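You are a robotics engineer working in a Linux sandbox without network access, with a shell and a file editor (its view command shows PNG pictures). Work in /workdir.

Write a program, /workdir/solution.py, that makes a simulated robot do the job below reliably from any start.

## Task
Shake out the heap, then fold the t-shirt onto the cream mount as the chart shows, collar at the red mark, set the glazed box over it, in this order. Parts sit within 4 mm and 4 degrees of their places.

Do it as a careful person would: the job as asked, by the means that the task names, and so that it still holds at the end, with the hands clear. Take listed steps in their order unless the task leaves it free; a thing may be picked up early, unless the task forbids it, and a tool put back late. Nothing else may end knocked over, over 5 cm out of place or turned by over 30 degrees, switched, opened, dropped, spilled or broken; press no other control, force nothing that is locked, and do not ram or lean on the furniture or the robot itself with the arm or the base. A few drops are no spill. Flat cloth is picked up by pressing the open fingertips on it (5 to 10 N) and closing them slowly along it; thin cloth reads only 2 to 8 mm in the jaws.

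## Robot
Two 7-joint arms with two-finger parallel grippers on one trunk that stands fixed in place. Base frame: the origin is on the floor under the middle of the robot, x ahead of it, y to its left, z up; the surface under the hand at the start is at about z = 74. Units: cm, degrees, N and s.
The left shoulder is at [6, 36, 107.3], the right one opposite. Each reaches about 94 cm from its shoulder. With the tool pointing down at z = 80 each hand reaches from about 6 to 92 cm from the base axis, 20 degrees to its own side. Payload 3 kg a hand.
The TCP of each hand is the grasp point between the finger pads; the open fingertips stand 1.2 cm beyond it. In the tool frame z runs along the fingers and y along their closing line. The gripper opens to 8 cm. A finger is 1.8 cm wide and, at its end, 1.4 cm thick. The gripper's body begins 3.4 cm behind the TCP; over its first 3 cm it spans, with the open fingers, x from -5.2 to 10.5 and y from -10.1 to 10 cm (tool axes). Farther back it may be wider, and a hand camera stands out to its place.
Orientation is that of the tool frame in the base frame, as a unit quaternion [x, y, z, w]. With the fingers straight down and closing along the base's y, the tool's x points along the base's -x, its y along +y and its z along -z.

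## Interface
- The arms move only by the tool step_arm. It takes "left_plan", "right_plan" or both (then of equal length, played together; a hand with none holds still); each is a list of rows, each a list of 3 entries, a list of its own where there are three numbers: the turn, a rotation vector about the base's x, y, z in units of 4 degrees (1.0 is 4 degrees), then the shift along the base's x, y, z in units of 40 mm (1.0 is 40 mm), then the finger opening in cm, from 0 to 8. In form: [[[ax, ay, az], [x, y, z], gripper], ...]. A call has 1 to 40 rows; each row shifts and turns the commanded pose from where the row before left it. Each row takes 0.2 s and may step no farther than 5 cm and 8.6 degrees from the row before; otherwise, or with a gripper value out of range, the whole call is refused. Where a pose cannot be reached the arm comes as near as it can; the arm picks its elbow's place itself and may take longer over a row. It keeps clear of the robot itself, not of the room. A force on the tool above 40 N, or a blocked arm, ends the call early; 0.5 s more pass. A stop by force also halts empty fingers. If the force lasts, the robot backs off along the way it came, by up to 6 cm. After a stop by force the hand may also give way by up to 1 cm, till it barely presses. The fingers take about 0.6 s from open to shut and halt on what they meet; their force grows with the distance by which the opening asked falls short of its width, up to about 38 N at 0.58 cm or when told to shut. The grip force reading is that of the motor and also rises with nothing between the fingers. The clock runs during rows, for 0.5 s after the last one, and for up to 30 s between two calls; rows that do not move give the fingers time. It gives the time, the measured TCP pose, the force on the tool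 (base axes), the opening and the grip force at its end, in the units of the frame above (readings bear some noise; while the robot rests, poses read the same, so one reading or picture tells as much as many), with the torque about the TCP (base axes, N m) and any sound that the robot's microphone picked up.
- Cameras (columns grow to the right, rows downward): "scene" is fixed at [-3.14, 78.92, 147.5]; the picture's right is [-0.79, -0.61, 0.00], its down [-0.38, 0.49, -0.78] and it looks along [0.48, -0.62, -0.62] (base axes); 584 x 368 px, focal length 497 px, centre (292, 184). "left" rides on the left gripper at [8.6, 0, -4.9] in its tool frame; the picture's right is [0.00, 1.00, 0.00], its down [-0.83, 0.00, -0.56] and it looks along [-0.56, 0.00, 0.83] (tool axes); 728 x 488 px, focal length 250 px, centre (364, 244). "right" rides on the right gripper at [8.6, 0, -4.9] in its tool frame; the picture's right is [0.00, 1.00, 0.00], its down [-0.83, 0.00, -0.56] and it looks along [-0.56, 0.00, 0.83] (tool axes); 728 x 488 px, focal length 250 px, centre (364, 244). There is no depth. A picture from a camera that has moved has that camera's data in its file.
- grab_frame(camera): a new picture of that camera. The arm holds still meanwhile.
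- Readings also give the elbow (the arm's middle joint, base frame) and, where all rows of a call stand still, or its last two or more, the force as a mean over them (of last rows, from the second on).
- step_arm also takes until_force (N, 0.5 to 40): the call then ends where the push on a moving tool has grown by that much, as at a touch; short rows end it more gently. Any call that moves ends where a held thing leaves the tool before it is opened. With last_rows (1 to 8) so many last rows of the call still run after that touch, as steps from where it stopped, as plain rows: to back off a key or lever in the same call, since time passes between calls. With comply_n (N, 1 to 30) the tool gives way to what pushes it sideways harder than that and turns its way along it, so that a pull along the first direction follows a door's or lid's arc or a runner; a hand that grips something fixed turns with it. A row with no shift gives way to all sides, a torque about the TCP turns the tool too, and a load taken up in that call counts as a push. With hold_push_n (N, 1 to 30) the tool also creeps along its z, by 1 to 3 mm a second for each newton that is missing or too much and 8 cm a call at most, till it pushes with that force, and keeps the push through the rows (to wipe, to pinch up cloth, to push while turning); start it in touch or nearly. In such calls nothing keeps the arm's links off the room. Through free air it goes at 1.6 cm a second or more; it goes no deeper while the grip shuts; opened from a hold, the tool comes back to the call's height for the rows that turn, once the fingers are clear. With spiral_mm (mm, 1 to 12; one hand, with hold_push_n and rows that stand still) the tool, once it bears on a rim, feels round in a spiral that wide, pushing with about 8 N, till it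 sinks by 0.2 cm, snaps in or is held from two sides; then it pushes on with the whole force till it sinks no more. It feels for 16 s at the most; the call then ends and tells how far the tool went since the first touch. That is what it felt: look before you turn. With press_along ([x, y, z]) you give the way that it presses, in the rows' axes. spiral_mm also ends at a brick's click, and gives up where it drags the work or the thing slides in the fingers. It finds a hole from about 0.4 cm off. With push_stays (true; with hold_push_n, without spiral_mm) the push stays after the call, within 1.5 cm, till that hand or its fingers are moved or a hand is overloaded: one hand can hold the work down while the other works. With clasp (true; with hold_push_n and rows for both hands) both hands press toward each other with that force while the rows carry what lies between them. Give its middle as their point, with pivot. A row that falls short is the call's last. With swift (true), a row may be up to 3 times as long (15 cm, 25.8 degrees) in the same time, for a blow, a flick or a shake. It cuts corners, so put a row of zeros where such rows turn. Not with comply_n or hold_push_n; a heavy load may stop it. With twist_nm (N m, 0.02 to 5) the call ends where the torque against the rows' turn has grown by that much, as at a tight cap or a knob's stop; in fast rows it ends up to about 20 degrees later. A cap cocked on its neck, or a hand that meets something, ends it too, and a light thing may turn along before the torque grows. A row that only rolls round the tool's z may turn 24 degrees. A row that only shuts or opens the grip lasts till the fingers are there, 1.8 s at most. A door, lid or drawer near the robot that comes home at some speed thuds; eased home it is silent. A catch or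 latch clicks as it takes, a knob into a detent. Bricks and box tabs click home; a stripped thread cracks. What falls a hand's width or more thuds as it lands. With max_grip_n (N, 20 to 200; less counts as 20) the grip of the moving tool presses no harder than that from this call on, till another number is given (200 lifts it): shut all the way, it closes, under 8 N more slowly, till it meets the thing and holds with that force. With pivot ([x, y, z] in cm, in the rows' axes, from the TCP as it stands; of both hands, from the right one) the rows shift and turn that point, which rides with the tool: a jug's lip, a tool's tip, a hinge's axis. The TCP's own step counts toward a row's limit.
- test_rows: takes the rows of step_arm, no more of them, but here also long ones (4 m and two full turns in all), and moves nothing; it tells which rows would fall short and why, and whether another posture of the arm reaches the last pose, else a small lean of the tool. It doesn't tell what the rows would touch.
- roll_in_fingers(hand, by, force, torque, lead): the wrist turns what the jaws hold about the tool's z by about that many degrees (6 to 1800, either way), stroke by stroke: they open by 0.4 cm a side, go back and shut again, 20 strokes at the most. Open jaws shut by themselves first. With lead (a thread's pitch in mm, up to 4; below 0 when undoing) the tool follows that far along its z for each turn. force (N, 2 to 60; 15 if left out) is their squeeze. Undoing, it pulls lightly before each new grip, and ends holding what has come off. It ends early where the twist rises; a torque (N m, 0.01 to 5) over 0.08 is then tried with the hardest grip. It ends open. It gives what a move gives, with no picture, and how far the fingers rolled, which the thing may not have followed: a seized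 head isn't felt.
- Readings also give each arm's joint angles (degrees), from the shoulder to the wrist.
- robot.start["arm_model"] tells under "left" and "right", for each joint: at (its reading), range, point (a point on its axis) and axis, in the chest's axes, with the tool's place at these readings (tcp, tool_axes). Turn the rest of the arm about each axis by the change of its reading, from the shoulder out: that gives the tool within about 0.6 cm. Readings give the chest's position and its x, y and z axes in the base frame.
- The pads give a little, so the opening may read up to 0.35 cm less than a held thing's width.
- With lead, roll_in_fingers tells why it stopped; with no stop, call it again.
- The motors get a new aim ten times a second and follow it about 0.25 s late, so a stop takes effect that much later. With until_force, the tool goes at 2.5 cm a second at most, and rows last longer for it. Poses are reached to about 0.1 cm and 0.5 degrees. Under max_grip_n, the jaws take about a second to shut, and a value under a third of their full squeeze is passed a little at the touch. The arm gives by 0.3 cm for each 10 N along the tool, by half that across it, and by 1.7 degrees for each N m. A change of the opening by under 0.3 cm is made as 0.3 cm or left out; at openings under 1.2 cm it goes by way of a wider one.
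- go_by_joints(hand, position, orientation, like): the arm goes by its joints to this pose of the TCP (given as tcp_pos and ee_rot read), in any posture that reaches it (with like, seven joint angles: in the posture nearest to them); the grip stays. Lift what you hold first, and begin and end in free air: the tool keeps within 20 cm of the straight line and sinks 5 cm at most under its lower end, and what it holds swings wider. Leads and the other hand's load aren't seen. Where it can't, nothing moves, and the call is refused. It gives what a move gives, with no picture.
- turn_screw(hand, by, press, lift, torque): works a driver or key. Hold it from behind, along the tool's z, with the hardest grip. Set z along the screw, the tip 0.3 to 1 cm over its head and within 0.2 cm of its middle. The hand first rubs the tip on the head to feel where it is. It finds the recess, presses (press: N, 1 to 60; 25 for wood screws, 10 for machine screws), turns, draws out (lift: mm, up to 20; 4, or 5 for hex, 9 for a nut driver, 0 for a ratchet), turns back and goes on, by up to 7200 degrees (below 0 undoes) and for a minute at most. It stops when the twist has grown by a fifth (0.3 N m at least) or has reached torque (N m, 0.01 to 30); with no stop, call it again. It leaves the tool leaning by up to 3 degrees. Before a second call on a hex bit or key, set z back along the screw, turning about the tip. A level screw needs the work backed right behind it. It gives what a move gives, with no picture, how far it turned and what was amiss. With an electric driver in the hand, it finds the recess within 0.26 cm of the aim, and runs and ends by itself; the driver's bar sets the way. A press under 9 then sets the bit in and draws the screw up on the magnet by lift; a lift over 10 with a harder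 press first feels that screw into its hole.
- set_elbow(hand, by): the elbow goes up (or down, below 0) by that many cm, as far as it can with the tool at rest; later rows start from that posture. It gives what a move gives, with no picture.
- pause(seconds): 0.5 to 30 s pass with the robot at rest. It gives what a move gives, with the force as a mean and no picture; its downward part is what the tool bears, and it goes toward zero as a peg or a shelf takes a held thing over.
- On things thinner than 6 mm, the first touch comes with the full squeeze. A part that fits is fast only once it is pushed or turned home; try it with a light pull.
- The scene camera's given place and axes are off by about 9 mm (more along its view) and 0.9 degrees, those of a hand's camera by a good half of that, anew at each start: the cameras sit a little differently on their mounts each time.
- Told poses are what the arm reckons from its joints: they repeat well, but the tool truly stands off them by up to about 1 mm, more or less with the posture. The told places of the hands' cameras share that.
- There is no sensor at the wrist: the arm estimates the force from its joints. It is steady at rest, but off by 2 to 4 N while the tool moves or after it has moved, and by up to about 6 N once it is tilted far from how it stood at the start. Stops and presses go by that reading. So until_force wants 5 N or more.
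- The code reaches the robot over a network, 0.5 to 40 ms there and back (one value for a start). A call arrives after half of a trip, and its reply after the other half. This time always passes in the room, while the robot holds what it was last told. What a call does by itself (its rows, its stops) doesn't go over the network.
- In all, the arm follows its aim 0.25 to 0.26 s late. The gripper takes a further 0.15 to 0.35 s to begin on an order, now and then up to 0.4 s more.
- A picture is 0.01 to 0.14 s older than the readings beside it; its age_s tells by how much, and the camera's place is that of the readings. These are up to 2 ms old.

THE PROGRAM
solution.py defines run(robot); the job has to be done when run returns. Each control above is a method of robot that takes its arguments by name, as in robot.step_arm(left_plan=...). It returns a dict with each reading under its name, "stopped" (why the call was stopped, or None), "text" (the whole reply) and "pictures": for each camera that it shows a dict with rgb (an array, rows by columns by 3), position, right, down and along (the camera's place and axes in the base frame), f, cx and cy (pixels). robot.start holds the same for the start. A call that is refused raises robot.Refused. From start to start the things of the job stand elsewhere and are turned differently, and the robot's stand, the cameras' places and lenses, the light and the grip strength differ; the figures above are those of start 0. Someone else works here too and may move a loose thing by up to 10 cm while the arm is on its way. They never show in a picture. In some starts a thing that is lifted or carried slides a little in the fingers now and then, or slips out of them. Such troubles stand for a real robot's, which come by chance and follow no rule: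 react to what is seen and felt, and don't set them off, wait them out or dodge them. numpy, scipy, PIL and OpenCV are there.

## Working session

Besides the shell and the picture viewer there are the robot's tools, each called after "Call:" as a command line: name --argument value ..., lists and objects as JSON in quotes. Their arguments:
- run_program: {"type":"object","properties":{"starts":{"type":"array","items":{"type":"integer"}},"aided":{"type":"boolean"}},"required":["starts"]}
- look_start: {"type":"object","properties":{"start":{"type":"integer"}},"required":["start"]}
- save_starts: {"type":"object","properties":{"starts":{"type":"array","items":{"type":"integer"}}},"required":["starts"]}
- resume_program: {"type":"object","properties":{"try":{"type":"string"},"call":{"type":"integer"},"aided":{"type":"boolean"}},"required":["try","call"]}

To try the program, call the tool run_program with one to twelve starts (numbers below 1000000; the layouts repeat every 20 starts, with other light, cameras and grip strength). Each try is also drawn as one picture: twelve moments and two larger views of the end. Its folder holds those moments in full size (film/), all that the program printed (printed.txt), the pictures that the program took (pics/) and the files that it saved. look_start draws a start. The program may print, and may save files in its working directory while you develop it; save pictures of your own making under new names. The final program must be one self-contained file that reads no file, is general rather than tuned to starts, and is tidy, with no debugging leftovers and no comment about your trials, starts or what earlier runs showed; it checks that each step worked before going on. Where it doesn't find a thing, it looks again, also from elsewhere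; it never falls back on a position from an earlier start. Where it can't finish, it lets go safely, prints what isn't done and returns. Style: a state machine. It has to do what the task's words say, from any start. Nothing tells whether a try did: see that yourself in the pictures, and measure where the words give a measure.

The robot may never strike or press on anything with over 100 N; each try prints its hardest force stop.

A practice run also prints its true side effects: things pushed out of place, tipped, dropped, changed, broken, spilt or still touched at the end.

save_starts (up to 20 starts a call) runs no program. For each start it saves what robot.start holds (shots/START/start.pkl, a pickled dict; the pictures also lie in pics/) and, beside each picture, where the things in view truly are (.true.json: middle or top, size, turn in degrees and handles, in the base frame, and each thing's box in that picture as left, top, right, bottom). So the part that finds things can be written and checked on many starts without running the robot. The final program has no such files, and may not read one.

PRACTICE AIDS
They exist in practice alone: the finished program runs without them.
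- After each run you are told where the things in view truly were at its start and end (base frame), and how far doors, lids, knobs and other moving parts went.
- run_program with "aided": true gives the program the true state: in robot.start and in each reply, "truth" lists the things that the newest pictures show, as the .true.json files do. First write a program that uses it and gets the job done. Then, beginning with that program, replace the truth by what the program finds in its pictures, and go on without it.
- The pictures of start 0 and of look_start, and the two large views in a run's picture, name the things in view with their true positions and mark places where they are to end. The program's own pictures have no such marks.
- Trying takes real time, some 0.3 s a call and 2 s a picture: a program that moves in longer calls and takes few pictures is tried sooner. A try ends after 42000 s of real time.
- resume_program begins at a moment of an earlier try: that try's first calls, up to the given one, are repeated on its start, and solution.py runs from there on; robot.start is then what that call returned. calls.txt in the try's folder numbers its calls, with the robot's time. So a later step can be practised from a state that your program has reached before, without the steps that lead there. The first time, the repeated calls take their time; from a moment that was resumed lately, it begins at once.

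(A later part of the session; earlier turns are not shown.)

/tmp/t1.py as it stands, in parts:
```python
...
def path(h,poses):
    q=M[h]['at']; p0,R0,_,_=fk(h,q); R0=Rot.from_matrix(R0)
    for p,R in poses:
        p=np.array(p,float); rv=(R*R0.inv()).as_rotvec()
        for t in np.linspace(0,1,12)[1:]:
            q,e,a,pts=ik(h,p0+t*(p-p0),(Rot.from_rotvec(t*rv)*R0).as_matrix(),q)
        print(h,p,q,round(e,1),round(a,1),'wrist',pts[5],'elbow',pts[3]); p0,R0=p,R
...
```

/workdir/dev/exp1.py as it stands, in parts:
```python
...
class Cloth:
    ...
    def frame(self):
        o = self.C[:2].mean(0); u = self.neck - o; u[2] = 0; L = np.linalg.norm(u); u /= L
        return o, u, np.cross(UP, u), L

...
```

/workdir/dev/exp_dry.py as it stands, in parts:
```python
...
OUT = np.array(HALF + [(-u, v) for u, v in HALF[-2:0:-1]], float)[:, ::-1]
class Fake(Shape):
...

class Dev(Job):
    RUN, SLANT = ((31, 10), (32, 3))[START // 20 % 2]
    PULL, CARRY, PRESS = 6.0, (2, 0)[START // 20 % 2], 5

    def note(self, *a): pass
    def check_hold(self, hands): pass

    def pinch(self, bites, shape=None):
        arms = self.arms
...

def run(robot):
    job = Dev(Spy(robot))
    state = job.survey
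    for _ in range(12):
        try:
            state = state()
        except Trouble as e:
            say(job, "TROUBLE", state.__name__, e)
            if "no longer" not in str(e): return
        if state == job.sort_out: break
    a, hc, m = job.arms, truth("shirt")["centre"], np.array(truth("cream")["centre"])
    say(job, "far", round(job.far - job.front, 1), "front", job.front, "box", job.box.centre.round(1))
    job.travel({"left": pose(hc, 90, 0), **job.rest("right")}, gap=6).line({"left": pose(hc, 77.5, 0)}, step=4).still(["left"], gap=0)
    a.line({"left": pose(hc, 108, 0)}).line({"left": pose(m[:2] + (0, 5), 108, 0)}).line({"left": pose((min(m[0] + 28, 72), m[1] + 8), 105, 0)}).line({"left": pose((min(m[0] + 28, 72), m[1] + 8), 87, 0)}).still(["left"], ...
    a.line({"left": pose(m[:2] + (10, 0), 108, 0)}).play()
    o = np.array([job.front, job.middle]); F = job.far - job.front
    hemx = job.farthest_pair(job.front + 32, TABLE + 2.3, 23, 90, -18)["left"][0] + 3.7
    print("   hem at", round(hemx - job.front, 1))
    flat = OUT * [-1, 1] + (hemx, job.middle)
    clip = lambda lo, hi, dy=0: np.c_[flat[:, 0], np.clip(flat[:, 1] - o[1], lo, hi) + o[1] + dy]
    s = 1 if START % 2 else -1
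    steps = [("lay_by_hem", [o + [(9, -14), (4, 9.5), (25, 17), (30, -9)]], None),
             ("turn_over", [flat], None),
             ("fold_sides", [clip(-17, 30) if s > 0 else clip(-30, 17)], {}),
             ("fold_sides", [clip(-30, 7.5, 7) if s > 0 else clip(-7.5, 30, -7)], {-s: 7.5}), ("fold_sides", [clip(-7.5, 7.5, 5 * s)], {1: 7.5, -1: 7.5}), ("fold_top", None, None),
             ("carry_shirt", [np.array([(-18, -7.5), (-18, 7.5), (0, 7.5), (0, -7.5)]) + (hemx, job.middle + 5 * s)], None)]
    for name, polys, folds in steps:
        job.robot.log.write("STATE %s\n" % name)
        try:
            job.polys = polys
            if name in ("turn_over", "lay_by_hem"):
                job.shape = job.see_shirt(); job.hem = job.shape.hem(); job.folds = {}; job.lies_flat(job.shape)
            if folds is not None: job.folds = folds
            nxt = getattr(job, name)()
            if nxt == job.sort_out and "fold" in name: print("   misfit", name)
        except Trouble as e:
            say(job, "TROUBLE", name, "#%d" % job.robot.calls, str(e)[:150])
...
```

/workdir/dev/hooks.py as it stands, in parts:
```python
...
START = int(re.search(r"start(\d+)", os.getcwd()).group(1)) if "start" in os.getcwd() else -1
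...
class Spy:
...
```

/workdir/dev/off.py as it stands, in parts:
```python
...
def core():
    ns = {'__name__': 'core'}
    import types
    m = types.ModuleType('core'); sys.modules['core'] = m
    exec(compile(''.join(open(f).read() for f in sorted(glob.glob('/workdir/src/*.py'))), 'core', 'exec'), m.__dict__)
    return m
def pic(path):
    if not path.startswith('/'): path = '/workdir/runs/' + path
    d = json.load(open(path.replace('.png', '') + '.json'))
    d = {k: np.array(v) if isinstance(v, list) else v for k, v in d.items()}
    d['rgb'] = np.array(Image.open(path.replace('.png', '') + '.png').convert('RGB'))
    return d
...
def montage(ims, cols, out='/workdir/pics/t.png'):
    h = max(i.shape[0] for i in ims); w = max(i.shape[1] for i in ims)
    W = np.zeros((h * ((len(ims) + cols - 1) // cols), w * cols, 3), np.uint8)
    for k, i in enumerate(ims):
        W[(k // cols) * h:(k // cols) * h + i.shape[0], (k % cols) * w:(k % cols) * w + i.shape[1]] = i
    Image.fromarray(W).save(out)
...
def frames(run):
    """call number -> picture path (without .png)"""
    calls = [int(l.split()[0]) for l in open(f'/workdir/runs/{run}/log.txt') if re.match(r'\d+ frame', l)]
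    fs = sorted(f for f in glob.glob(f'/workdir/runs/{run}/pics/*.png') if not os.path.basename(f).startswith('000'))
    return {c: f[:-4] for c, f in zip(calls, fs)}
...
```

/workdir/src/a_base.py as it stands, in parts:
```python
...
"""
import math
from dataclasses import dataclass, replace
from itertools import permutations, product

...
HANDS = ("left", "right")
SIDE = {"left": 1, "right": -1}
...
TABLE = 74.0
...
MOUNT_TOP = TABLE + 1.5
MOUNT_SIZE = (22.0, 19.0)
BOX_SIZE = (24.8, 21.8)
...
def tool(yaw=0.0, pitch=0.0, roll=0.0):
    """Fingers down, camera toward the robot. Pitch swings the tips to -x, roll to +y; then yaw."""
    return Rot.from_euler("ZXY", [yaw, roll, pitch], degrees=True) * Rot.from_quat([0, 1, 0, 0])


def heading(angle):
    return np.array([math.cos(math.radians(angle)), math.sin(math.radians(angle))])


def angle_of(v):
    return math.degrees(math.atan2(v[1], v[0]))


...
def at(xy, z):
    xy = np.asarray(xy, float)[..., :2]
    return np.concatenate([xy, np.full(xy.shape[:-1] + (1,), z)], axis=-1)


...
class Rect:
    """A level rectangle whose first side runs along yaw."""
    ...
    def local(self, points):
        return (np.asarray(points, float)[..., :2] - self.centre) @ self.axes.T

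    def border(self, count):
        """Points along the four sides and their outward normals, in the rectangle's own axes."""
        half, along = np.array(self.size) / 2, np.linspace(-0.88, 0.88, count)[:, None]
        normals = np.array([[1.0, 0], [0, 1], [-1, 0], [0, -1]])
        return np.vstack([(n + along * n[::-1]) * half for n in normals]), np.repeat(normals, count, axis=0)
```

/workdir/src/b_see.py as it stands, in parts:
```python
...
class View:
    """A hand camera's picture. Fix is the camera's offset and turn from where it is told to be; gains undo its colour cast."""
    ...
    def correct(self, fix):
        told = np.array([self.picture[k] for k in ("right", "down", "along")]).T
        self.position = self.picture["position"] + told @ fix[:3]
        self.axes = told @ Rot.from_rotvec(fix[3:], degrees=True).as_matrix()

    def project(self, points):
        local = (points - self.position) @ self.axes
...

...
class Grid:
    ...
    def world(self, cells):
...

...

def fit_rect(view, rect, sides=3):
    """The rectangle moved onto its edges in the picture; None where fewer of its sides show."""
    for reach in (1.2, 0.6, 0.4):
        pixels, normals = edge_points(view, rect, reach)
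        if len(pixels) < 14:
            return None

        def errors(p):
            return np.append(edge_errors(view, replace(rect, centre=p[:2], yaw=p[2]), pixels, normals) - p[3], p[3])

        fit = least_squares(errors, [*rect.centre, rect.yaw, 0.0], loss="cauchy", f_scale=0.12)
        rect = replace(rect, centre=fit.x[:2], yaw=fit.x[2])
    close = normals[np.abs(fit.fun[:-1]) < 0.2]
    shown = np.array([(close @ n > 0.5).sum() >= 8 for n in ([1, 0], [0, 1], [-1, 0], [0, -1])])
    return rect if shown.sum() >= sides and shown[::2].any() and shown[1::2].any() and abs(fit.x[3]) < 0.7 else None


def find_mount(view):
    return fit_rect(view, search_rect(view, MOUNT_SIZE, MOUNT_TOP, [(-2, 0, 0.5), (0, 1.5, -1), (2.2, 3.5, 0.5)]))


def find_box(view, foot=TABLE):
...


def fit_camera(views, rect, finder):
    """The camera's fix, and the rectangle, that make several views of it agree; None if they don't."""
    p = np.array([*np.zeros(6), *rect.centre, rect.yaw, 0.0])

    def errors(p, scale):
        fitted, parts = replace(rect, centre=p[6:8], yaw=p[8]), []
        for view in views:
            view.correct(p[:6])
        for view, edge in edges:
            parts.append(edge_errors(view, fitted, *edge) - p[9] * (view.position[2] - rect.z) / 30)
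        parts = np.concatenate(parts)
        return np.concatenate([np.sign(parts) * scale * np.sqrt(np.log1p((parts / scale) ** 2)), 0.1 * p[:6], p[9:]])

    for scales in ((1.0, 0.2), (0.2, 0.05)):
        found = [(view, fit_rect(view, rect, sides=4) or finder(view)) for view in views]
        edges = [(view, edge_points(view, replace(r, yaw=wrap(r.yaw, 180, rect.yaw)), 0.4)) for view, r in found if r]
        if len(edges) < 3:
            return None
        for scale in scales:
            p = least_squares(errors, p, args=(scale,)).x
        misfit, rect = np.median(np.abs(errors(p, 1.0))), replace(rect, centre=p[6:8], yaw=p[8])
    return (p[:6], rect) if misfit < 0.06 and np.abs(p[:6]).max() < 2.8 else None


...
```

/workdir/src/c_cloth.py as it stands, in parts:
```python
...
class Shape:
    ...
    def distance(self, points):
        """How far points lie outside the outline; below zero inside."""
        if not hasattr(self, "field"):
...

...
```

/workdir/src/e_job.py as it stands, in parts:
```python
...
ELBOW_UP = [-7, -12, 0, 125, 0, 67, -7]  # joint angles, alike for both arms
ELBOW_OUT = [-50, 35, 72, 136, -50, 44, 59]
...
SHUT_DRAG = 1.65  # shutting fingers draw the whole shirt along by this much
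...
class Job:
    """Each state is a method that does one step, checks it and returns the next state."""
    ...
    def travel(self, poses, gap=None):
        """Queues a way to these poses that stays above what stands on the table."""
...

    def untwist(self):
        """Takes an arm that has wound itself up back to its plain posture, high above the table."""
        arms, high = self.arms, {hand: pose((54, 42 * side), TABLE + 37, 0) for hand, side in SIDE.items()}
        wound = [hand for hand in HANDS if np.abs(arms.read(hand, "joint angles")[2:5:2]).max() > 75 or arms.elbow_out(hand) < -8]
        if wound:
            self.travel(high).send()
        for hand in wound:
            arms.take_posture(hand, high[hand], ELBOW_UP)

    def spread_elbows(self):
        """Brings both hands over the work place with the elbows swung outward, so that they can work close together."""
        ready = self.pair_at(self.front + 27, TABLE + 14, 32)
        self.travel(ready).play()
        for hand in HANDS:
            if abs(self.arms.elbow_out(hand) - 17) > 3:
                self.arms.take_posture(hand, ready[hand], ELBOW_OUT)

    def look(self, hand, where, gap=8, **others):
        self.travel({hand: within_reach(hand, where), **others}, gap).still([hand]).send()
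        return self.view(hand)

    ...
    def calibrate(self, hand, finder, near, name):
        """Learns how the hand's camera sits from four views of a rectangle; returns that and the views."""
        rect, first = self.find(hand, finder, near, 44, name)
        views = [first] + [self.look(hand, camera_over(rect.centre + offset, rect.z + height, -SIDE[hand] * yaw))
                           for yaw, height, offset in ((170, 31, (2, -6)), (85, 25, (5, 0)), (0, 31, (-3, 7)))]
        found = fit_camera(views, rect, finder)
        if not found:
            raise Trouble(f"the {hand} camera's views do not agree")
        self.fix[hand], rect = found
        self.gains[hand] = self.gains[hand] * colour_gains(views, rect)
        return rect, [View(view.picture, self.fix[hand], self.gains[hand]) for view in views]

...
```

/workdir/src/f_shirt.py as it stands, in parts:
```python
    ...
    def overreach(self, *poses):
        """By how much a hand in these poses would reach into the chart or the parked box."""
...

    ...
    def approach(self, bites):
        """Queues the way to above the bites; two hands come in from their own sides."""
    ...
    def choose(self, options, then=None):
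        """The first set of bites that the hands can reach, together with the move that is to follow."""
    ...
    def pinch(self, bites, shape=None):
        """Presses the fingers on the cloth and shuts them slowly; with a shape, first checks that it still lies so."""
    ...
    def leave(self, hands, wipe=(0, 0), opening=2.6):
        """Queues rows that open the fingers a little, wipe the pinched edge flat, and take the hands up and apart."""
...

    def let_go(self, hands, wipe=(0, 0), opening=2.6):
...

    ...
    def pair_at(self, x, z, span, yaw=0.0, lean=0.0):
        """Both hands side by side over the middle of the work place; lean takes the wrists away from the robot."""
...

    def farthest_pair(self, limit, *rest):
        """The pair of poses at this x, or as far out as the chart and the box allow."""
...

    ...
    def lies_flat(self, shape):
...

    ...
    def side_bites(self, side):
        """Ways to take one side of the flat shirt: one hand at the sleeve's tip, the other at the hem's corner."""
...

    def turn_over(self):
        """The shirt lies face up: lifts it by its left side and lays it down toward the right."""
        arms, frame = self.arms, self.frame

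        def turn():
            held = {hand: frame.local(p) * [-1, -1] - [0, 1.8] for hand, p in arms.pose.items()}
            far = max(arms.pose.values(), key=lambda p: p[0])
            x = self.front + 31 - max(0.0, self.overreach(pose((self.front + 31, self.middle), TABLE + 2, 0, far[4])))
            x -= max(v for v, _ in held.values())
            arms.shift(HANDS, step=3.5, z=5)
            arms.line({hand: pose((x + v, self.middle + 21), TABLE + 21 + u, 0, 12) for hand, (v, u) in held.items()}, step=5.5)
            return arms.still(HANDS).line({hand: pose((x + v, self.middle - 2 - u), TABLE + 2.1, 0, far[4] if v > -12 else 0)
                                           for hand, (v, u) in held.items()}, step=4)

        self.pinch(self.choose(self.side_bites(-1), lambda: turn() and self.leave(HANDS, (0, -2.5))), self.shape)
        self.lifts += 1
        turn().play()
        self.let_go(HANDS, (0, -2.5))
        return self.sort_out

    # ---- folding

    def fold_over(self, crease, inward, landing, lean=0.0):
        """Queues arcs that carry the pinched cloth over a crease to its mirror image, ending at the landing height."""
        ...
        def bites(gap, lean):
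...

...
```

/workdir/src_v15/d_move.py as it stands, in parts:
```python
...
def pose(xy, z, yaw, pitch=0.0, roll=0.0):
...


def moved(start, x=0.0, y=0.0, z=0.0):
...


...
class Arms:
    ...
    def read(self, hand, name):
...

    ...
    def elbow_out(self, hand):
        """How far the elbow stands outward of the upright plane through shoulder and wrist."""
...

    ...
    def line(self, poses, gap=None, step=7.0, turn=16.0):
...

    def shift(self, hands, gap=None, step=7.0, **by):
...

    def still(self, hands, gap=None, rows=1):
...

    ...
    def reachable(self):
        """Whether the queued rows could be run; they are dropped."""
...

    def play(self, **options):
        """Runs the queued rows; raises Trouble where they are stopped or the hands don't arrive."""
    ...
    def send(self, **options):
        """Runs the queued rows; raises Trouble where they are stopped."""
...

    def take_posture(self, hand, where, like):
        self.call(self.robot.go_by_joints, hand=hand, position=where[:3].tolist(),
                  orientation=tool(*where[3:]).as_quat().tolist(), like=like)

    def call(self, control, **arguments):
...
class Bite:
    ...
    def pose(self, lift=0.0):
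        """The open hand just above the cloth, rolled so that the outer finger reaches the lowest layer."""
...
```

```bash
cd /workdir; python3 - <<'E'
import sys; sys.path.insert(0,'dev')
from off import *
C=core(); F=frames('016_start8')
V=[C.View(pic(F[c]),np.zeros(6)) for c in (11,13,15,17)]
src=''.join(open('src/b_see.py').read())
i=src.index('def fit_rect'); j=src.index('def find_mount')
code=src[i:j].replace("    return rect if shown","    print(rect.centre.round(2), round(rect.yaw,1), fit.x[3].round(2), [(close @ n > 0.5).sum() for n in ([1, 0], [0, 1], [-1, 0], [0, -1])], len(pixels))\n    return rect if shown")
exec(code, C.__dict__)
r=C.find_box(V[0])
ims=[]
for v in V:
    print('view', v.position.round(1), v.f); C.fit_rect(v,r,4); C.find_box(v)
    im=np.ascontiguousarray(v.picture['rgb'].copy())
    P=v.project(C.at(r.world(r.border(30)[0]),81))
    for p in P: cv2.circle(im,(int(round(p[0])),int(round(p[1]))),1,(255,0,0),-1)
    ims.append(im)
montage(ims,2)
E
```

```text
[52.62  9.89] -66.7 0.44 [np.int64(24), np.int64(24), np.int64(24), np.int64(24)] 96
view [ 45.   -8.2 118.1] 250.2
[52.62  9.89] -66.7 0.44 [np.int64(24), np.int64(24), np.int64(24), np.int64(24)] 96
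[52.62  9.89] -66.7 0.44 [np.int64(24), np.int64(24), np.int64(24), np.int64(24)] 96
view [ 54.5   3.9 112.2] 250.2
[52.31 10.35] -66.8 0.45 [np.int64(24), np.int64(24), np.int64(0), np.int64(24)] 72
[51.62 11.95] -66.8 0.45 [np.int64(0), np.int64(24), np.int64(0), np.int64(24)] 48
view [ 54.6   6.5 106.1] 250.2
[55.09 11.86] -66.7 -0.04 [np.int64(2), np.int64(0), np.int64(24), np.int64(0)] 27
[45.85 33.27] -66.7 -0.15 [np.int64(23), np.int64(2), np.int64(0), np.int64(5)] 38
view [ 46.7  14.4 112.2] 250.2
[53.    9.98] -66.7 -0.21 [np.int64(14), np.int64(24), np.int64(24), np.int64(4)] 66
[52.97  7.77] -66.7 0.45 [np.int64(0), np.int64(24), np.int64(0), np.int64(24)] 48
```

View /workdir/pics/t.png

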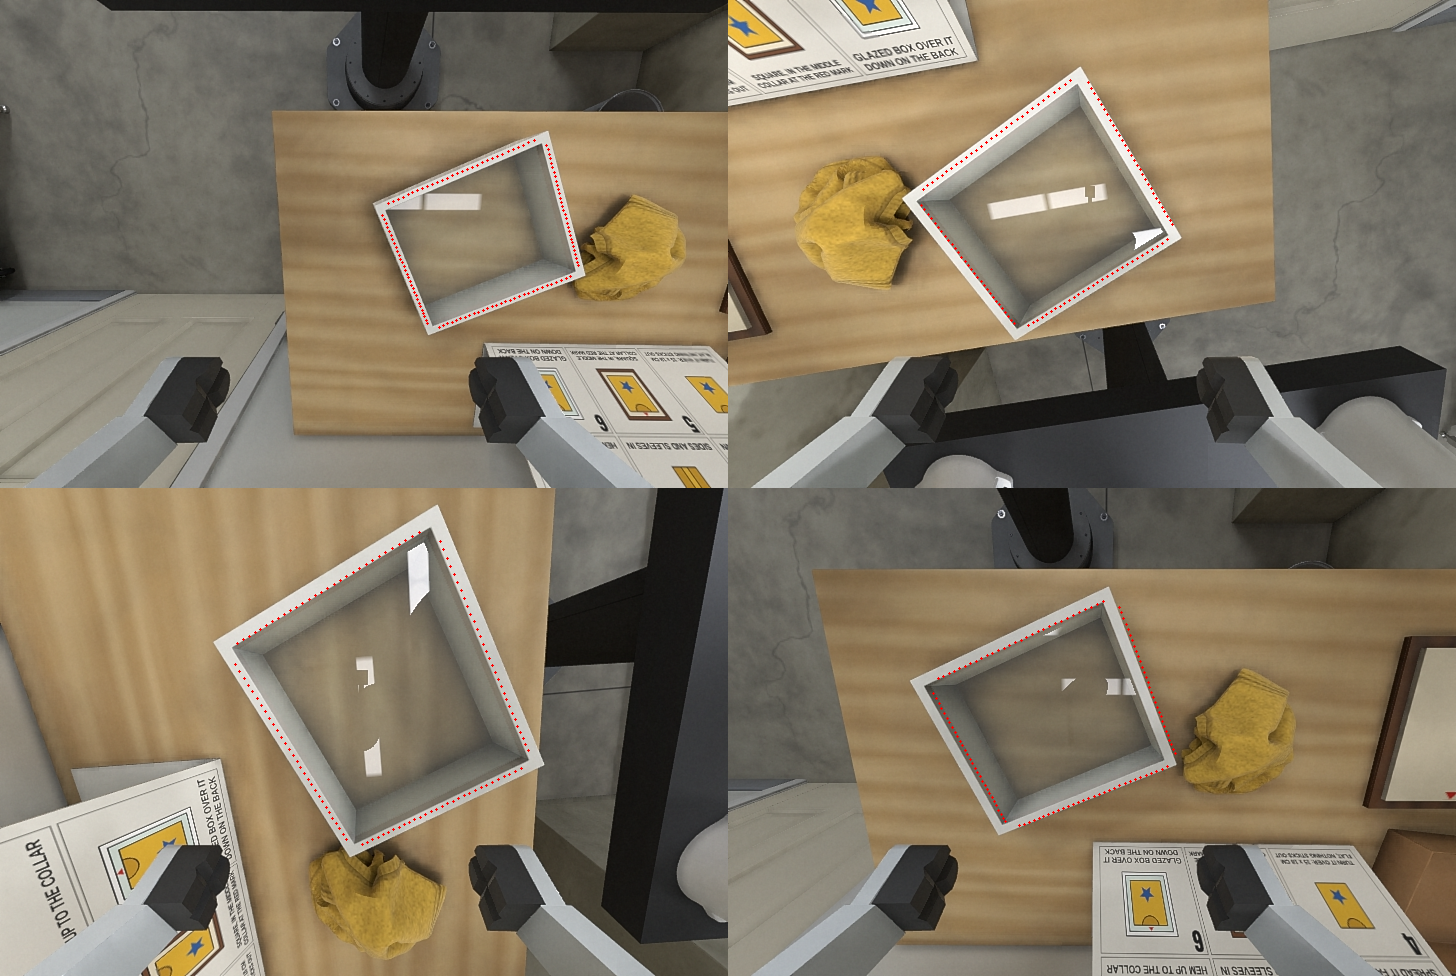

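```bash
cd /workdir; python3 - <<'E'
def sub(path, old, new, n=1):
    s=open(path).read(); assert s.count(old)>=1, (path, old); open(path,'w').write(s.replace(old,new) if n==0 else s.replace(old,new,n))
b='src/b_see.py'
sub(b,'''def fit_camera(views, rect, finder):
    """The camera's fix, and the rectangle, that make several views of it agree; None if they don't."""
    p = np.array([*np.zeros(6), *rect.centre, rect.yaw, 0.0])
''','''def fit_camera(views, rect, finder, along):
    """The camera's fix, and the rectangle, that make several views of it agree; None if they don't.

    The search begins with the camera shifted along its view by the given distance.
    """
    p = np.array([0, 0, along, 0, 0, 0, *rect.centre, rect.yaw, 0.0])
    for view in views:
        view.correct(p[:6])
''')
sub(b,'np.abs(p[:6]).max() < 2.8','np.abs(p[:6]).max() < 3.2')
sub('src/e_job.py','found = fit_camera(views, rect, finder)','found = next(filter(None, (fit_camera(views, rect, finder, along) for along in (0, 1.3, -1.3))), None)')
E
python3 - <<'E'
import sys; sys.path.insert(0,'/workdir/dev')
from off import *
C=core(); F=frames('016_start8')
V=[C.View(pic(F[c]),np.zeros(6)) for c in (11,13,15,17)]
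r=C.find_box(V[0])
for a in (0,1.3,-1.3): print(a, C.fit_camera(V,r,C.find_box,a))
E
sed -n '/STATE carry/,$p' runs/016_start13/log.txt | grep -v frame | cut -c1-330 | head -8; cat dev/el.py; for r in 7 47 28 0 60 16 2 23; do sed -n '/STATE carry/,$p' runs/016_start$r/log.txt | grep -v frame | grep -o "l \[[^|]*" | sed 's/F\[.*J/J/' | sed -n '3,7p' | tr '\n' ' ' | cut -c1-420; echo; done
```

```text
0 None
1.3 (array([ 0.49662647, -0.17816108,  1.80233526,  0.29287599,  0.0377542 ,
       -0.13653388]), Rect(centre=array([52.27252107,  9.54376748]), yaw=np.float64(-66.63441877814341), size=(24.8, 21.8), z=81.0))
-1.3 None
STATE carry_shirt
94 t=188.5 w=886 n=8 ['swift'] l [60.12, 58.52, 97.2] F[0.5, -0.9, -0.6] M[0.26, 0.04, 0.14] g8.00/0 J[-60, 34, 49, 96, -29, 85, -3] E10 | r [54.97, -43.95, 103.85] F[0.0, 1.6, 1.5] M[-0.04, 0.01, 0.17] g8.00/0 J[-105, 37, 104, 129, -40, 67, 20] E18 
96 t=190.9 w=893 n=8 ['swift'] l [55.07, 43.99, 104.04] F[-1.7, -0.9, -1.1] M[0.29, -0.05, 0.14] g8.00/0 J[-74, -15, 63, 131, 16, 57, -21] E-7 | r [54.15, 0.02, 104.35] F[0.3, 0.4, 1.2] M[0.03, 0.01, 0.17] g8.00/0 J[-17, 41, 67, 90, -21, 89, 53] E13 
98 test every row is in reach
99 t=194.0 w=903 n=11 ['swift'] l [50.72, 5.0, 76.73] F[-0.1, 1.2, 1.8] M[-0.04, 0.06, 0.14] g4.60/0 J[-108, -38, 148, 126, 43, 24, -84] E-11 | r [54.97, -44.04, 104.0] F[-1.2, 0.1, 1.0] M[0.16, -0.05, 0.09] g4.60/0 J[-105, 36, 104, 129, -38, 67, 19] E18 
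100 t=195.6 w=908 n=1 [] l [50.72, 5.0, 76.75] F[-0.1, 1.1, 1.7] M[-0.04, 0.05, 0.14] g0.00/17 J[-108, -38, 148, 126, 43, 24, -84] E-11 
101 t=199.2 w=919 n=15 ['swift'] l [56.55, 43.03, 79.03] F[-1.3, -1.5, -0.2] M[0.18, -0.21, 0.09] g0.00/16 J[-159, -28, 155, 133, 29, 25, -209] E-7 
102 t=200.3 w=922 n=17 [] l [56.58, 45.91, 79.28] F[-0.3, -1.6, 1.0] M[0.26, -0.15, 0.11] g0.00/17 J[-164, -28, 156, 132, 26, 25, -209] E-7 ['left hand out of reach, approached as far as the arm can: row 3 (row 3: joint 1, 7 at its end (1 is at the shoulder); short by 1.6 cm and 1.0 degrees)']
import sys,re
for run in sys.argv[1:]:
    print('==',run); out=''
    for l in open(f'/workdir/runs/{run}/log.txt'):
        if l.startswith('STATE'): print(out); out=l.split()[1][:10]+': '; continue
        if l.startswith('TROUBLE'): out+=' TROUBLE'; continue
        if ' frame ' in l: continue
        if ' test ' in l:
            if 'fall short' in l: out+=' [x]'
            continue
        m=re.match(r'(\d+) t=([\d.]+)',l)
        es=re.findall(r'([lr]) \[.*?E(-?\d+)',l)
        out+=' '+('J' if "'like'" in l else '')+'/'.join(e for _,e in es)+('!' if 'out of reach' in l else '')
    print(out)
l [54.03, 41.94, 111.03] J[-19, -13, 11, 127, 3, 66, -9] E-1  l [36.26, 5.02, 76.7] J[24, 23, 14, 146, -49, 11, -5] E6  l [36.3, 5.09, 76.68] J[24, 23, 14, 146, -49, 11, -6] E6  l [46.47, 43.01, 79.05] J[-56, 21, 37, 150, -45, 18, -157] E9  l [46.46, 67.05, 78.48] J[-77, 32, 35, 131, -41, 27, -189] E11  

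l [54.15, 41.98, 110.96] J[-12, -12, 5, 127, 1, 66, -8] E-1  l [36.3, 5.07, 76.77] J[28, 23, 10, 146, -45, 10, -7] E5  l [36.31, 5.06, 76.77] J[29, 23, 10, 146, -45, 10, -7] E5  l [46.5, 43.03, 79.01] J[-54, 21, 35, 150, -43, 17, -159] E9  l [46.38, 67.01, 78.49] J[-74, 31, 32, 132, -38, 26, -191] E10  

l [54.04, 42.04, 110.96] J[-70, -24, 56, 126, 21, 69, -24] E-11  l [58.44, 2.74, 76.76] J[-107, -52, 137, 107, 59, 43, -5] E-15  l [58.45, 2.74, 76.75] J[-107, -52, 137, 107, 59, 43, -5] E-15  l [54.69, 48.95, 78.35] J[-138, -43, 128, 130, 61, 38, -56] E-18  l [54.55, 60.89, 79.09] J[-151, -48, 126, 122, 61, 43, -66] E-18  

l [54.06, 41.98, 111.02] J[-122, 26, 122, 126, -23, 70, 11] E12  l [54.0, 42.01, 110.97] J[-8, -13, 0, 127, 0, 66, -7] E-0  l [38.7, -5.06, 76.74] J[33, 31, 15, 130, -35, 20, -11] E6  l [38.7, -5.05, 76.73] J[33, 31, 15, 130, -35, 20, -11] E6  l [46.54, 43.08, 79.03] J[-53, 20, 35, 150, -41, 17, -160] E8  

l [54.04, 42.03, 111.03] J[-122, 25, 122, 126, -23, 70, 11] E12  l [54.0, 42.0, 111.02] J[-8, -13, 1, 127, 0, 66, -7] E-0  l [47.53, 1.88, 76.72] J[22, 32, 15, 130, -12, 17, 46] E4  l [47.53, 1.87, 76.72] J[22, 32, 15, 130, -12, 17, 46] E4  l [44.39, 39.1, 78.45] J[-17, 15, 9, 157, -14, 9, 5] E2  

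l [53.97, 41.94, 111.04] J[-124, 24, 124, 126, -21, 70, 10] E11  l [53.99, 41.99, 111.03] J[-8, -13, 0, 127, 0, 66, -7] E-0  l [40.7, -4.01, 76.75] J[32, 31, 14, 130, -33, 20, -15] E6  l [40.7, -4.01, 76.75] J[32, 31, 14, 130, -33, 20, -15] E6  l [46.55, 53.05, 78.97] J[-63, 23, 33, 145, -39, 20, -175] E9  

l [53.95, 42.05, 111.0] J[-75, -28, 60, 126, 26, 71, -27] E-13  l [54.06, 42.03, 111.01] J[-7, -12, 0, 127, 0, 66, -7] E-0  l [43.6, -5.03, 76.75] J[30, 34, 15, 124, -32, 22, -18] E6  l [43.6, -5.02, 76.75] J[30, 34, 15, 124, -32, 22, -18] E6  l [51.56, 48.01, 79.01] J[-54, 26, 34, 139, -39, 23, -167] E9  

l [54.02, 42.09, 111.05] J[3, -13, -10, 127, -2, 66, -5] E1  l [49.11, 11.9, 76.7] J[20, 27, 8, 138, 4, 13, 23] E2  l [49.11, 11.9, 76.71] J[20, 27, 8, 138, 4, 13, 23] E2  l [44.5, 38.98, 78.38] J[-4, 14, 0, 157, 0, 9, -4] E-0  l [44.49, 51.07, 79.17] J[-21, 15, 0, 152, 1, 12, -22] E-0  
```

```bash
cd /workdir; python3 - <<'E'
def sub(path, old, new, n=1):
    s=open(path).read(); assert s.count(old)>=1, (path, old); open(path,'w').write(s.replace(old,new) if n==0 else s.replace(old,new,n))
e='src/e_job.py'
s=open(e).read(); i=s.index('    def untwist'); j=s.index('    def look(')
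s=s[:i]+'''    def untwist(self):
        """Takes an arm that has wound itself up back to its plain posture, high above the table."""
        arms, high = self.arms, {hand: pose((54, 42 * side), TABLE + 37, 0) for hand, side in SIDE.items()}

        def wound():
            return [hand for hand in HANDS if np.abs(arms.read(hand, "joint angles")[2:5:2]).max() > 45 or arms.elbow_out(hand) < -4]

        if wound():
            self.travel(high).send()
        for hand in wound():
            arms.take_posture(hand, ELBOW_UP)

    def spread_elbows(self):
        """Brings both hands over the work place with the elbows swung outward, so that they can work close together."""
        self.travel(self.pair_at(self.front + 27, TABLE + 14, 32)).play()
        for hand in HANDS:
            if abs(self.arms.elbow_out(hand) - 17) > 3:
                self.arms.take_posture(hand, ELBOW_OUT)

'''+s[j:]
open(e,'w').write(s)
sub('src/d_move.py','''    def take_posture(self, hand, where, like):
        self.call(self.robot.go_by_joints, hand=hand, position=where[:3].tolist(),
                  orientation=tool(*where[3:]).as_quat().tolist(), like=like)
''','''    def take_posture(self, hand, like):
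        """Brings the arm's joints near to these angles, with the hand where it is or close by."""
        for offset in ((0, 0, 0), (0, 3 * SIDE[hand], 4), (-3, 0, 7)):
            where = moved(self.pose[hand], *offset)
            with suppress(Trouble):
                return self.call(self.robot.go_by_joints, hand=hand, position=where[:3].tolist(),
                                 orientation=tool(*where[3:]).as_quat().tolist(), like=like)
''')
sub('src/a_base.py','import math\n','import math\nfrom contextlib import suppress\n')
f='src/f_shirt.py'
s=open(f).read(); i=s.index('    def turn_over'); j=s.index('    # ---- folding')
s=s[:i]+'''    def turn_side(self, side, aside):
        """Queues the way of the pinched side: up till the shirt hangs, and down toward the other side."""
        arms, hangs, ends = self.arms, {}, {}
        hem = self.front + 32 - max(0.0, self.overreach(pose((self.front + 30, self.middle), TABLE + 2, 0, 10)))
        for hand, start in arms.pose.items():
            v, u = self.frame.local(start) * [1, side] - [0, 1.8]
            hangs[hand] = pose((hem - v, self.middle - side * aside), TABLE + 21 + u, 0, np.interp(hem - v, [30, 36, 45], [12, 0, 8]))
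            ends[hand] = pose((hem - v, self.middle + side * (22 - aside + u)), TABLE + 2.1, 0, min(start[4], 10))
        return arms.shift(HANDS, step=3.5, z=5).line(hangs, step=5.5).still(HANDS).line(ends, step=4)

    def turn_over(self):
        """The shirt lies face up: lifts it by its left side and lays it down toward the right."""
        wipe = (0, -2.5)
        self.pinch(self.choose(self.side_bites(-1), lambda: self.turn_side(-1, 18) and self.leave(HANDS, wipe)), self.shape)
        self.lifts += 1
        self.turn_side(-1, 18).play()
        self.let_go(HANDS, wipe)
        return self.sort_out

'''+s[j:]
open(f,'w').write(s)
E
python3 - <<'E'
s=open('/workdir/dev/exp_dry.py').read()
head=s[:s.index('class Dev')]
open('/workdir/dev/exp_t.py','w').write(head+'''
def run(robot):
    job = Job(Spy(robot)); a = job.arms
    front = (23.0, 28.0, 33.0)[START // 20 % 3]
    job.front, job.middle = front, 0.0
    job.mount = Rect(np.array([front + 21, 58.5]), 0, MOUNT_SIZE, MOUNT_TOP); job.box = Rect(np.array([front + 48.2, -19.5]), 90, BOX_SIZE, 81)
    job.travel({h: pose((54, 42 * s), TABLE + 37, 0) for h, s in SIDE.items()}).send()
    for h in HANDS: a.take_posture(h, ELBOW_UP)
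    job.spread_elbows()
    def test(bites, then):
        job.approach(bites).line({hand: bite.pose(lift=-0.6) for hand, bite in bites.items()}); then()
        return "o" if a.reachable() else "."
    for F in (33.2, 37.2):
        job.far = front + F
        hemx = job.farthest_pair(job.front + 32, TABLE + 2.3, 23, 90, -18)["left"][0] + 3.7
        for dy in (0, -5, 5):
            flat = OUT * [-1, 1] + (hemx, dy)
            job.shape = Fake(flat); job.lies_flat(job.shape); frame = job.frame; out = []
            if dy == 0:
                for aside in (21, 18, 15, 12):
                    out.append("turn%d " % aside + "".join(test(b, lambda: job.turn_side(-1, aside) and job.leave(HANDS, (0, -2.5))) for b in job.side_bites(-1)))
            for pull in (0, 6):
                outward = heading(frame.yaw - 90)
                def fold():
                    if pull: a.shift(HANDS, step=1.5, x=pull * outward[0], y=pull * outward[1], z=0.7)
                    job.fold_over(frame.world((0, -(7.5 + SHUT_DRAG + pull))), angle_of(-outward), TABLE + 2.1); job.leave(HANDS, -3 * outward)
                out.append("fold%d " % pull + "".join(test(b, fold) for b in job.side_bites(-1)))
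            print(front, F, dy, *out, flush=True)
''')
E
dev/mk.sh exp_t.py; cd dev; python3 mock.py 8 2>&1 | tail
```

```text
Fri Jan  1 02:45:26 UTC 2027
23.0 33.2 0 turn21 oooooo turn18 oooooo turn15 oooooo turn12 oooooo fold0 oooooo fold6 oooooo
23.0 33.2 -5 fold0 oooooo fold6 oooooo
23.0 33.2 5 fold0 oooooo fold6 ...ooo
23.0 37.2 0 turn21 oooooo turn18 oooooo turn15 oooooo turn12 oooooo fold0 oooooo fold6 oooooo
23.0 37.2 -5 fold0 oooooo fold6 oooooo
23.0 37.2 5 fold0 oooooo fold6 ...ooo
== mock 8 sim 11 s, awake 0 s, real 1 s, calls 6 [52.3, 9.5, 77.5] -157.0 [54.  68.5 75. ]
```

Call:
run_program --starts '[8,28,48]' --aided true

```text
start 8: the program ran to its end; ended at 16 s after 126 calls; force stops 0; side effects: none; picture: runs/017_start8/film.png
truly, at the start (base frame, cm): baby t-shirt middle [55.1, 35.0, 77.1], its own corners (two of the hem, then the upper outer ends) [[58.2, 37.3, 74.1], [60.0, 30.3, 74.1], [58.9, 28.9, 74.1], [48.6, 39.9, 74.1]], the middle of its top edge [54.7, 30.8, 77.8], 21% lying open; glazed box middle [52.3, 9.5, 77.5], turned -157.0 degrees; cream mount middle [54.0, 68.5, 75.0], turned -90.0 degrees; folding chart middle [82.7, 35.8, 87.3], turned -91.0 degrees; box frame back middle [54.0, 68.5, 74.4], turned -90.0 degrees
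truly, at the end (base frame, cm): baby t-shirt middle [55.1, 35.0, 77.1], its own corners (two of the hem, then the upper outer ends) [[58.2, 37.3, 74.1], [60.0, 30.3, 74.1], [58.9, 28.9, 74.1], [48.6, 39.9, 74.1]], the middle of its top edge [54.7, 30.8, 77.8], 21% lying open; glazed box middle [52.3, 9.5, 77.5], turned -157.0 degrees; folding chart middle [82.7, 35.8, 87.3], turned -91.0 degrees
23.0 33.2 0 turn21 oooooo turn18 oooooo turn15 ooo.oo turn12 ooo..o fold0 oooooo fold6 ...ooo
23.0 33.2 -5 fold0 oooooo fold6 oooooo
23.0 33.2 5 fold0 ...ooo fold6 ...ooo
23.0 37.2 0 turn21 oooooo turn18 ooo.oo turn15 ooo.oo turn12 ...... fold0 oooooo fold6 oooooo
23.0 37.2 -5 fold0 oooooo fold6 oooooo
23.0 37.2 5 fold0 oooooo fold6 o.oooo

start 28: the program ran to its end; ended at 15 s after 126 calls; force stops 0; side effects: none; picture: runs/017_start28/film.png
truly, at the start (base frame, cm): baby t-shirt middle [55.1, 35.0, 77.1], its own corners (two of the hem, then the upper outer ends) [[58.2, 37.3, 74.1], [60.0, 30.3, 74.1], [58.9, 28.9, 74.1], [48.6, 39.9, 74.1]], the middle of its top edge [54.7, 30.8, 77.8], 21% lying open; glazed box middle [52.3, 9.5, 77.5], turned -157.0 degrees; cream mount middle [54.0, 68.5, 75.0], turned -90.0 degrees; box frame back middle [54.0, 68.5, 74.4], turned -90.0 degrees
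truly, at the end (base frame, cm): baby t-shirt middle [55.1, 35.0, 77.1], its own corners (two of the hem, then the upper outer ends) [[58.2, 37.3, 74.1], [60.0, 30.3, 74.1], [58.9, 28.9, 74.1], [48.6, 39.9, 74.1]], the middle of its top edge [54.7, 30.8, 77.8], 21% lying open; glazed box middle [52.3, 9.5, 77.5], turned -157.0 degrees; folding chart middle [82.7, 35.8, 87.3], turned -91.0 degrees
28.0 33.2 0 turn21 oooooo turn18 oooooo turn15 oooo.o turn12 oo.ooo fold0 oooooo fold6 oooooo
28.0 33.2 -5 fold0 oooooo fold6 oooooo
28.0 33.2 5 fold0 oooooo fold6 o.oooo
28.0 37.2 0 turn21 .o.oo. turn18 oooo.o turn15 oo.ooo turn12 oo.ooo fold0 oooooo fold6 o.oooo
28.0 37.2 -5 fold0 oooooo fold6 oooooo
28.0 37.2 5 fold0 oooooo fold6 ...ooo

start 48: the program ran to its end; ended at 15 s after 126 calls; force stops 0; side effects: none; picture: runs/017_start48/film.png
truly, at the start (base frame, cm): baby t-shirt middle [55.1, 35.0, 77.1], its own corners (two of the hem, then the upper outer ends) [[58.2, 37.3, 74.1], [60.0, 30.3, 74.1], [58.9, 28.9, 74.1], [48.6, 39.9, 74.1]], the middle of its top edge [54.7, 30.8, 77.8], 21% lying open; glazed box middle [52.3, 9.5, 77.5], turned -157.0 degrees; cream mount middle [54.0, 68.5, 75.0], turned -90.0 degrees; box frame back middle [54.0, 68.5, 74.4], turned -90.0 degrees
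truly, at the end (base frame, cm): baby t-shirt middle [55.1, 35.0, 77.1], its own corners (two of the hem, then the upper outer ends) [[58.2, 37.3, 74.1], [60.0, 30.3, 74.1], [58.9, 28.9, 74.1], [48.6, 39.9, 74.1]], the middle of its top edge [54.7, 30.8, 77.8], 21% lying open; glazed box middle [52.3, 9.5, 77.5], turned -157.0 degrees; folding chart middle [82.7, 35.8, 87.3], turned -91.0 degrees
33.0 33.2 0 turn21 ...ooo turn18 ...o.o turn15 oo.ooo turn12 oo.... fold0 oooooo fold6 o.oooo
33.0 33.2 -5 fold0 oooooo fold6 oooooo
33.0 33.2 5 fold0 o.oooo fold6 ...oo.
33.0 37.2 0 turn21 .....o turn18 ....oo turn15 o....o turn12 o..... fold0 o..ooo fold6 ...oo.
33.0 37.2 -5 fold0 oo.ooo fold6 o..ooo
33.0 37.2 5 fold0 ...oo. fold6 ....o.
```

```bash
cd /workdir; ls; wc -l src/*.py dev/*.py; cat dev/mk.sh; cat dev/exp_c.py; cat dev/hooks.py
```

```text
dev
pics
runs
shots
solution.py
src
src_v15
start0
    92 src/a_base.py
   208 src/b_see.py
   136 src/c_cloth.py
   149 src/d_move.py
   104 src/e_job.py
   375 src/f_shirt.py
   123 src/g_box.py
    27 src/h_run.py
   113 dev/base.py
    15 dev/c.py
    14 dev/el.py
   269 dev/exp1.py
    36 dev/exp_b2.py
    73 dev/exp_box.py
    55 dev/exp_c.py
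    87 dev/exp_dry.py
    43 dev/exp_k.py
    46 dev/exp_t.py
    49 dev/hooks.py
    73 dev/kin.py
     9 dev/lg.py
    24 dev/m.py
    12 dev/mflat.py
   220 dev/mock.py
    51 dev/off.py
    20 dev/pick.py
    29 dev/see.py
    25 dev/seq.py
  2477 total
#!/bin/bash
cd /workdir; cat src/*.py dev/hooks.py dev/$1 > solution.py; python3 -m pyflakes solution.py 2>/dev/null; python3 -c "import ast;ast.parse(open('solution.py').read())"; date


class Dev(Job):
    V = START // 20 if START >= 0 else 0
    ROWS = (6, 4)[V % 2]
    RUN, SLANT = ((31, 10), (32, 3))[V // 2 % 2]
    PULL = (0.0, 6.0)[V // 4 % 2]
    CARRY = V % 3
    PRESS = (5, 3)[V % 2]

    def note(self, what, shape=None, *a):
        f = lambda v: "(%.1f %.1f y%.1f s%.1fx%.1f)" % (*v.centre, v.yaw, *v.size) if isinstance(v, Rect) else str(np.round(v, 1).tolist())
        if shape is None:
            self.robot.grab_frame(camera="scene"); self.view("left")
            return
        say(self, " ", what, "#%d A%.0f star%.0f" % (self.robot.calls, shape.area, shape.star), *map(f, a), "top", (truth("shirt") or {}).get("top_z"))

    def lies_flat(self, shape):
        frame, short, misfit = fit_shirt(shape, {}, self.front)
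        self.note("flat?", shape, frame, short, misfit, shape.extent(frame, 1, 17, 34))
        return super().lies_flat(shape)

    def check_hold(self, hands):
        if self.tail == LENGTHWISE:
            for h in hands: self.view(h)
            if self.arms.pose[hands[0]][2] > 100: self.robot.grab_frame(camera="scene")
        super().check_hold(hands)


def run(robot):
    job = Dev(Spy(robot))
    state, troubles = job.survey, 0
    while state:
        if os.environ.get("FLAT") and state == job.sort_out and not job.lifts: job.tail, job.shirt_y, job.lifts = int(os.environ.get("TAIL", 0)), job.middle, 1
        name = state.__name__
        job.robot.log.write("STATE %s\n" % name)
        try:
            state = state()
            if name in ("shake_out", "spread"): print(name[:2], end=" ")
            elif name not in ("sort_out", "park_box", "survey", "fold_sides", "centre_shirt"): say(job, name, "#%d" % job.robot.calls)
        except Trouble as e:
            say(job, "TROUBLE", name, "#%d" % job.robot.calls, str(e)[:110])
            job.robot.log.write("TROUBLE %s %s\n" % (e, hands_line(job.arms)))
            troubles += 1
            if troubles > 5 or "box" in name and "no longer" not in str(e):
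                job.view("left"); job.view("right")
                return
            try:
                state = job.recover(state)
            except Trouble as e:
                say(job, "no recovery", e)
                return
        if job.lifts > 14 or time.time() - T0 > 6300 and state and state.__name__ in ("shake_out", "spread") or time.time() - T0 > 9000 and state and state.__name__ in ("lay_by_hem", "turn_over", "fold_sides"):
            say(job, "out of time")
            return


# ================================================================ development hooks
import os, re, time
START = int(re.search(r"start(\d+)", os.getcwd()).group(1)) if "start" in os.getcwd() else -1
T0 = time.time()
TRUTH = {}


def truth(name):
    return next((t for n, t in TRUTH.items() if name in n), None)


def say(job, *a):
    print("t=%.1f w=%d" % (job.arms.reading["time"], time.time() - T0), *a, flush=True)


def hands_line(arms, hands=HANDS):
    return " | ".join("%s %s F%s g%.2f/%.0f" % (h[0], np.round(arms.pose[h], 1).tolist(), arms.read(h, "contact_force"), arms.read(h, "finger_gap"), arms.read(h, "finger_force")) for h in HANDS if h in hands)


def eout(r, h):
    w = np.array(r[h + "_tcp_pos"]) - Rot.from_quat(r[h + "_ee_rot"]).apply([0, 0, 20.7]) - SHOULDER[h]
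    return SIDE[h] * (np.array(r[h + "_elbow"]) - SHOULDER[h])[:2] @ heading(angle_of(w) + 90)


class Spy:
    def __init__(self, robot):
        self.robot, self.start, self.Refused, self.calls = robot, robot.start, robot.Refused, 0
        self.log = open("log.txt", "w")
        for t in robot.start.get("truth") or []:
            TRUTH[t["name"]] = t

    def __getattr__(self, name):
        def call(**kw):
            self.calls += 1
            r = getattr(self.robot, name)(**kw)
            for t in r.get("truth") or []:
                TRUTH[t["name"]] = t
            if name == "grab_frame":
                self.log.write("%d frame %s %s\n" % (self.calls, kw["camera"], [{k: v for k, v in t.items() if k in ("centre", "yaw", "tilt", "own_corners", "neck", "lies_open", "top_z", "corners")} for t in r.get("truth") or [] if "chart" not in t["name"] and "tray" not in t["name"] and "back" not in t["name"]]))
            elif name == "test_rows":
                self.log.write("%d test %s\n" % (self.calls, r["text"][:300]))
            else:
                notes = [l for l in r["text"].split("\n") if not re.match(r"(time|left_|right_|chest|left joints allow|right joints allow|head pan)", l)]
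                self.log.write("%d t=%.1f w=%d n=%d %s %s %s\n" % (self.calls, r["time"], time.time() - T0, len(kw.get("left_plan") or kw.get("right_plan") or []), [k for k in kw if "plan" not in k], " | ".join("%s %s F%s M%s g%.2f/%.0f J%s E%.0f" % (h[0], r[h + "_tcp_pos"], r[h + "_contact_force"], r[h + "_moment"], r[h + "_finger_gap"], r[h + "_finger_force"], np.round(r[h + "_joint angles"]).astype(int).tolist(), eout(r, h)) for h in HANDS if h + "_plan" in kw or kw.get("hand") == h), notes or ""))
            self.log.flush()
            return r
        return call
```

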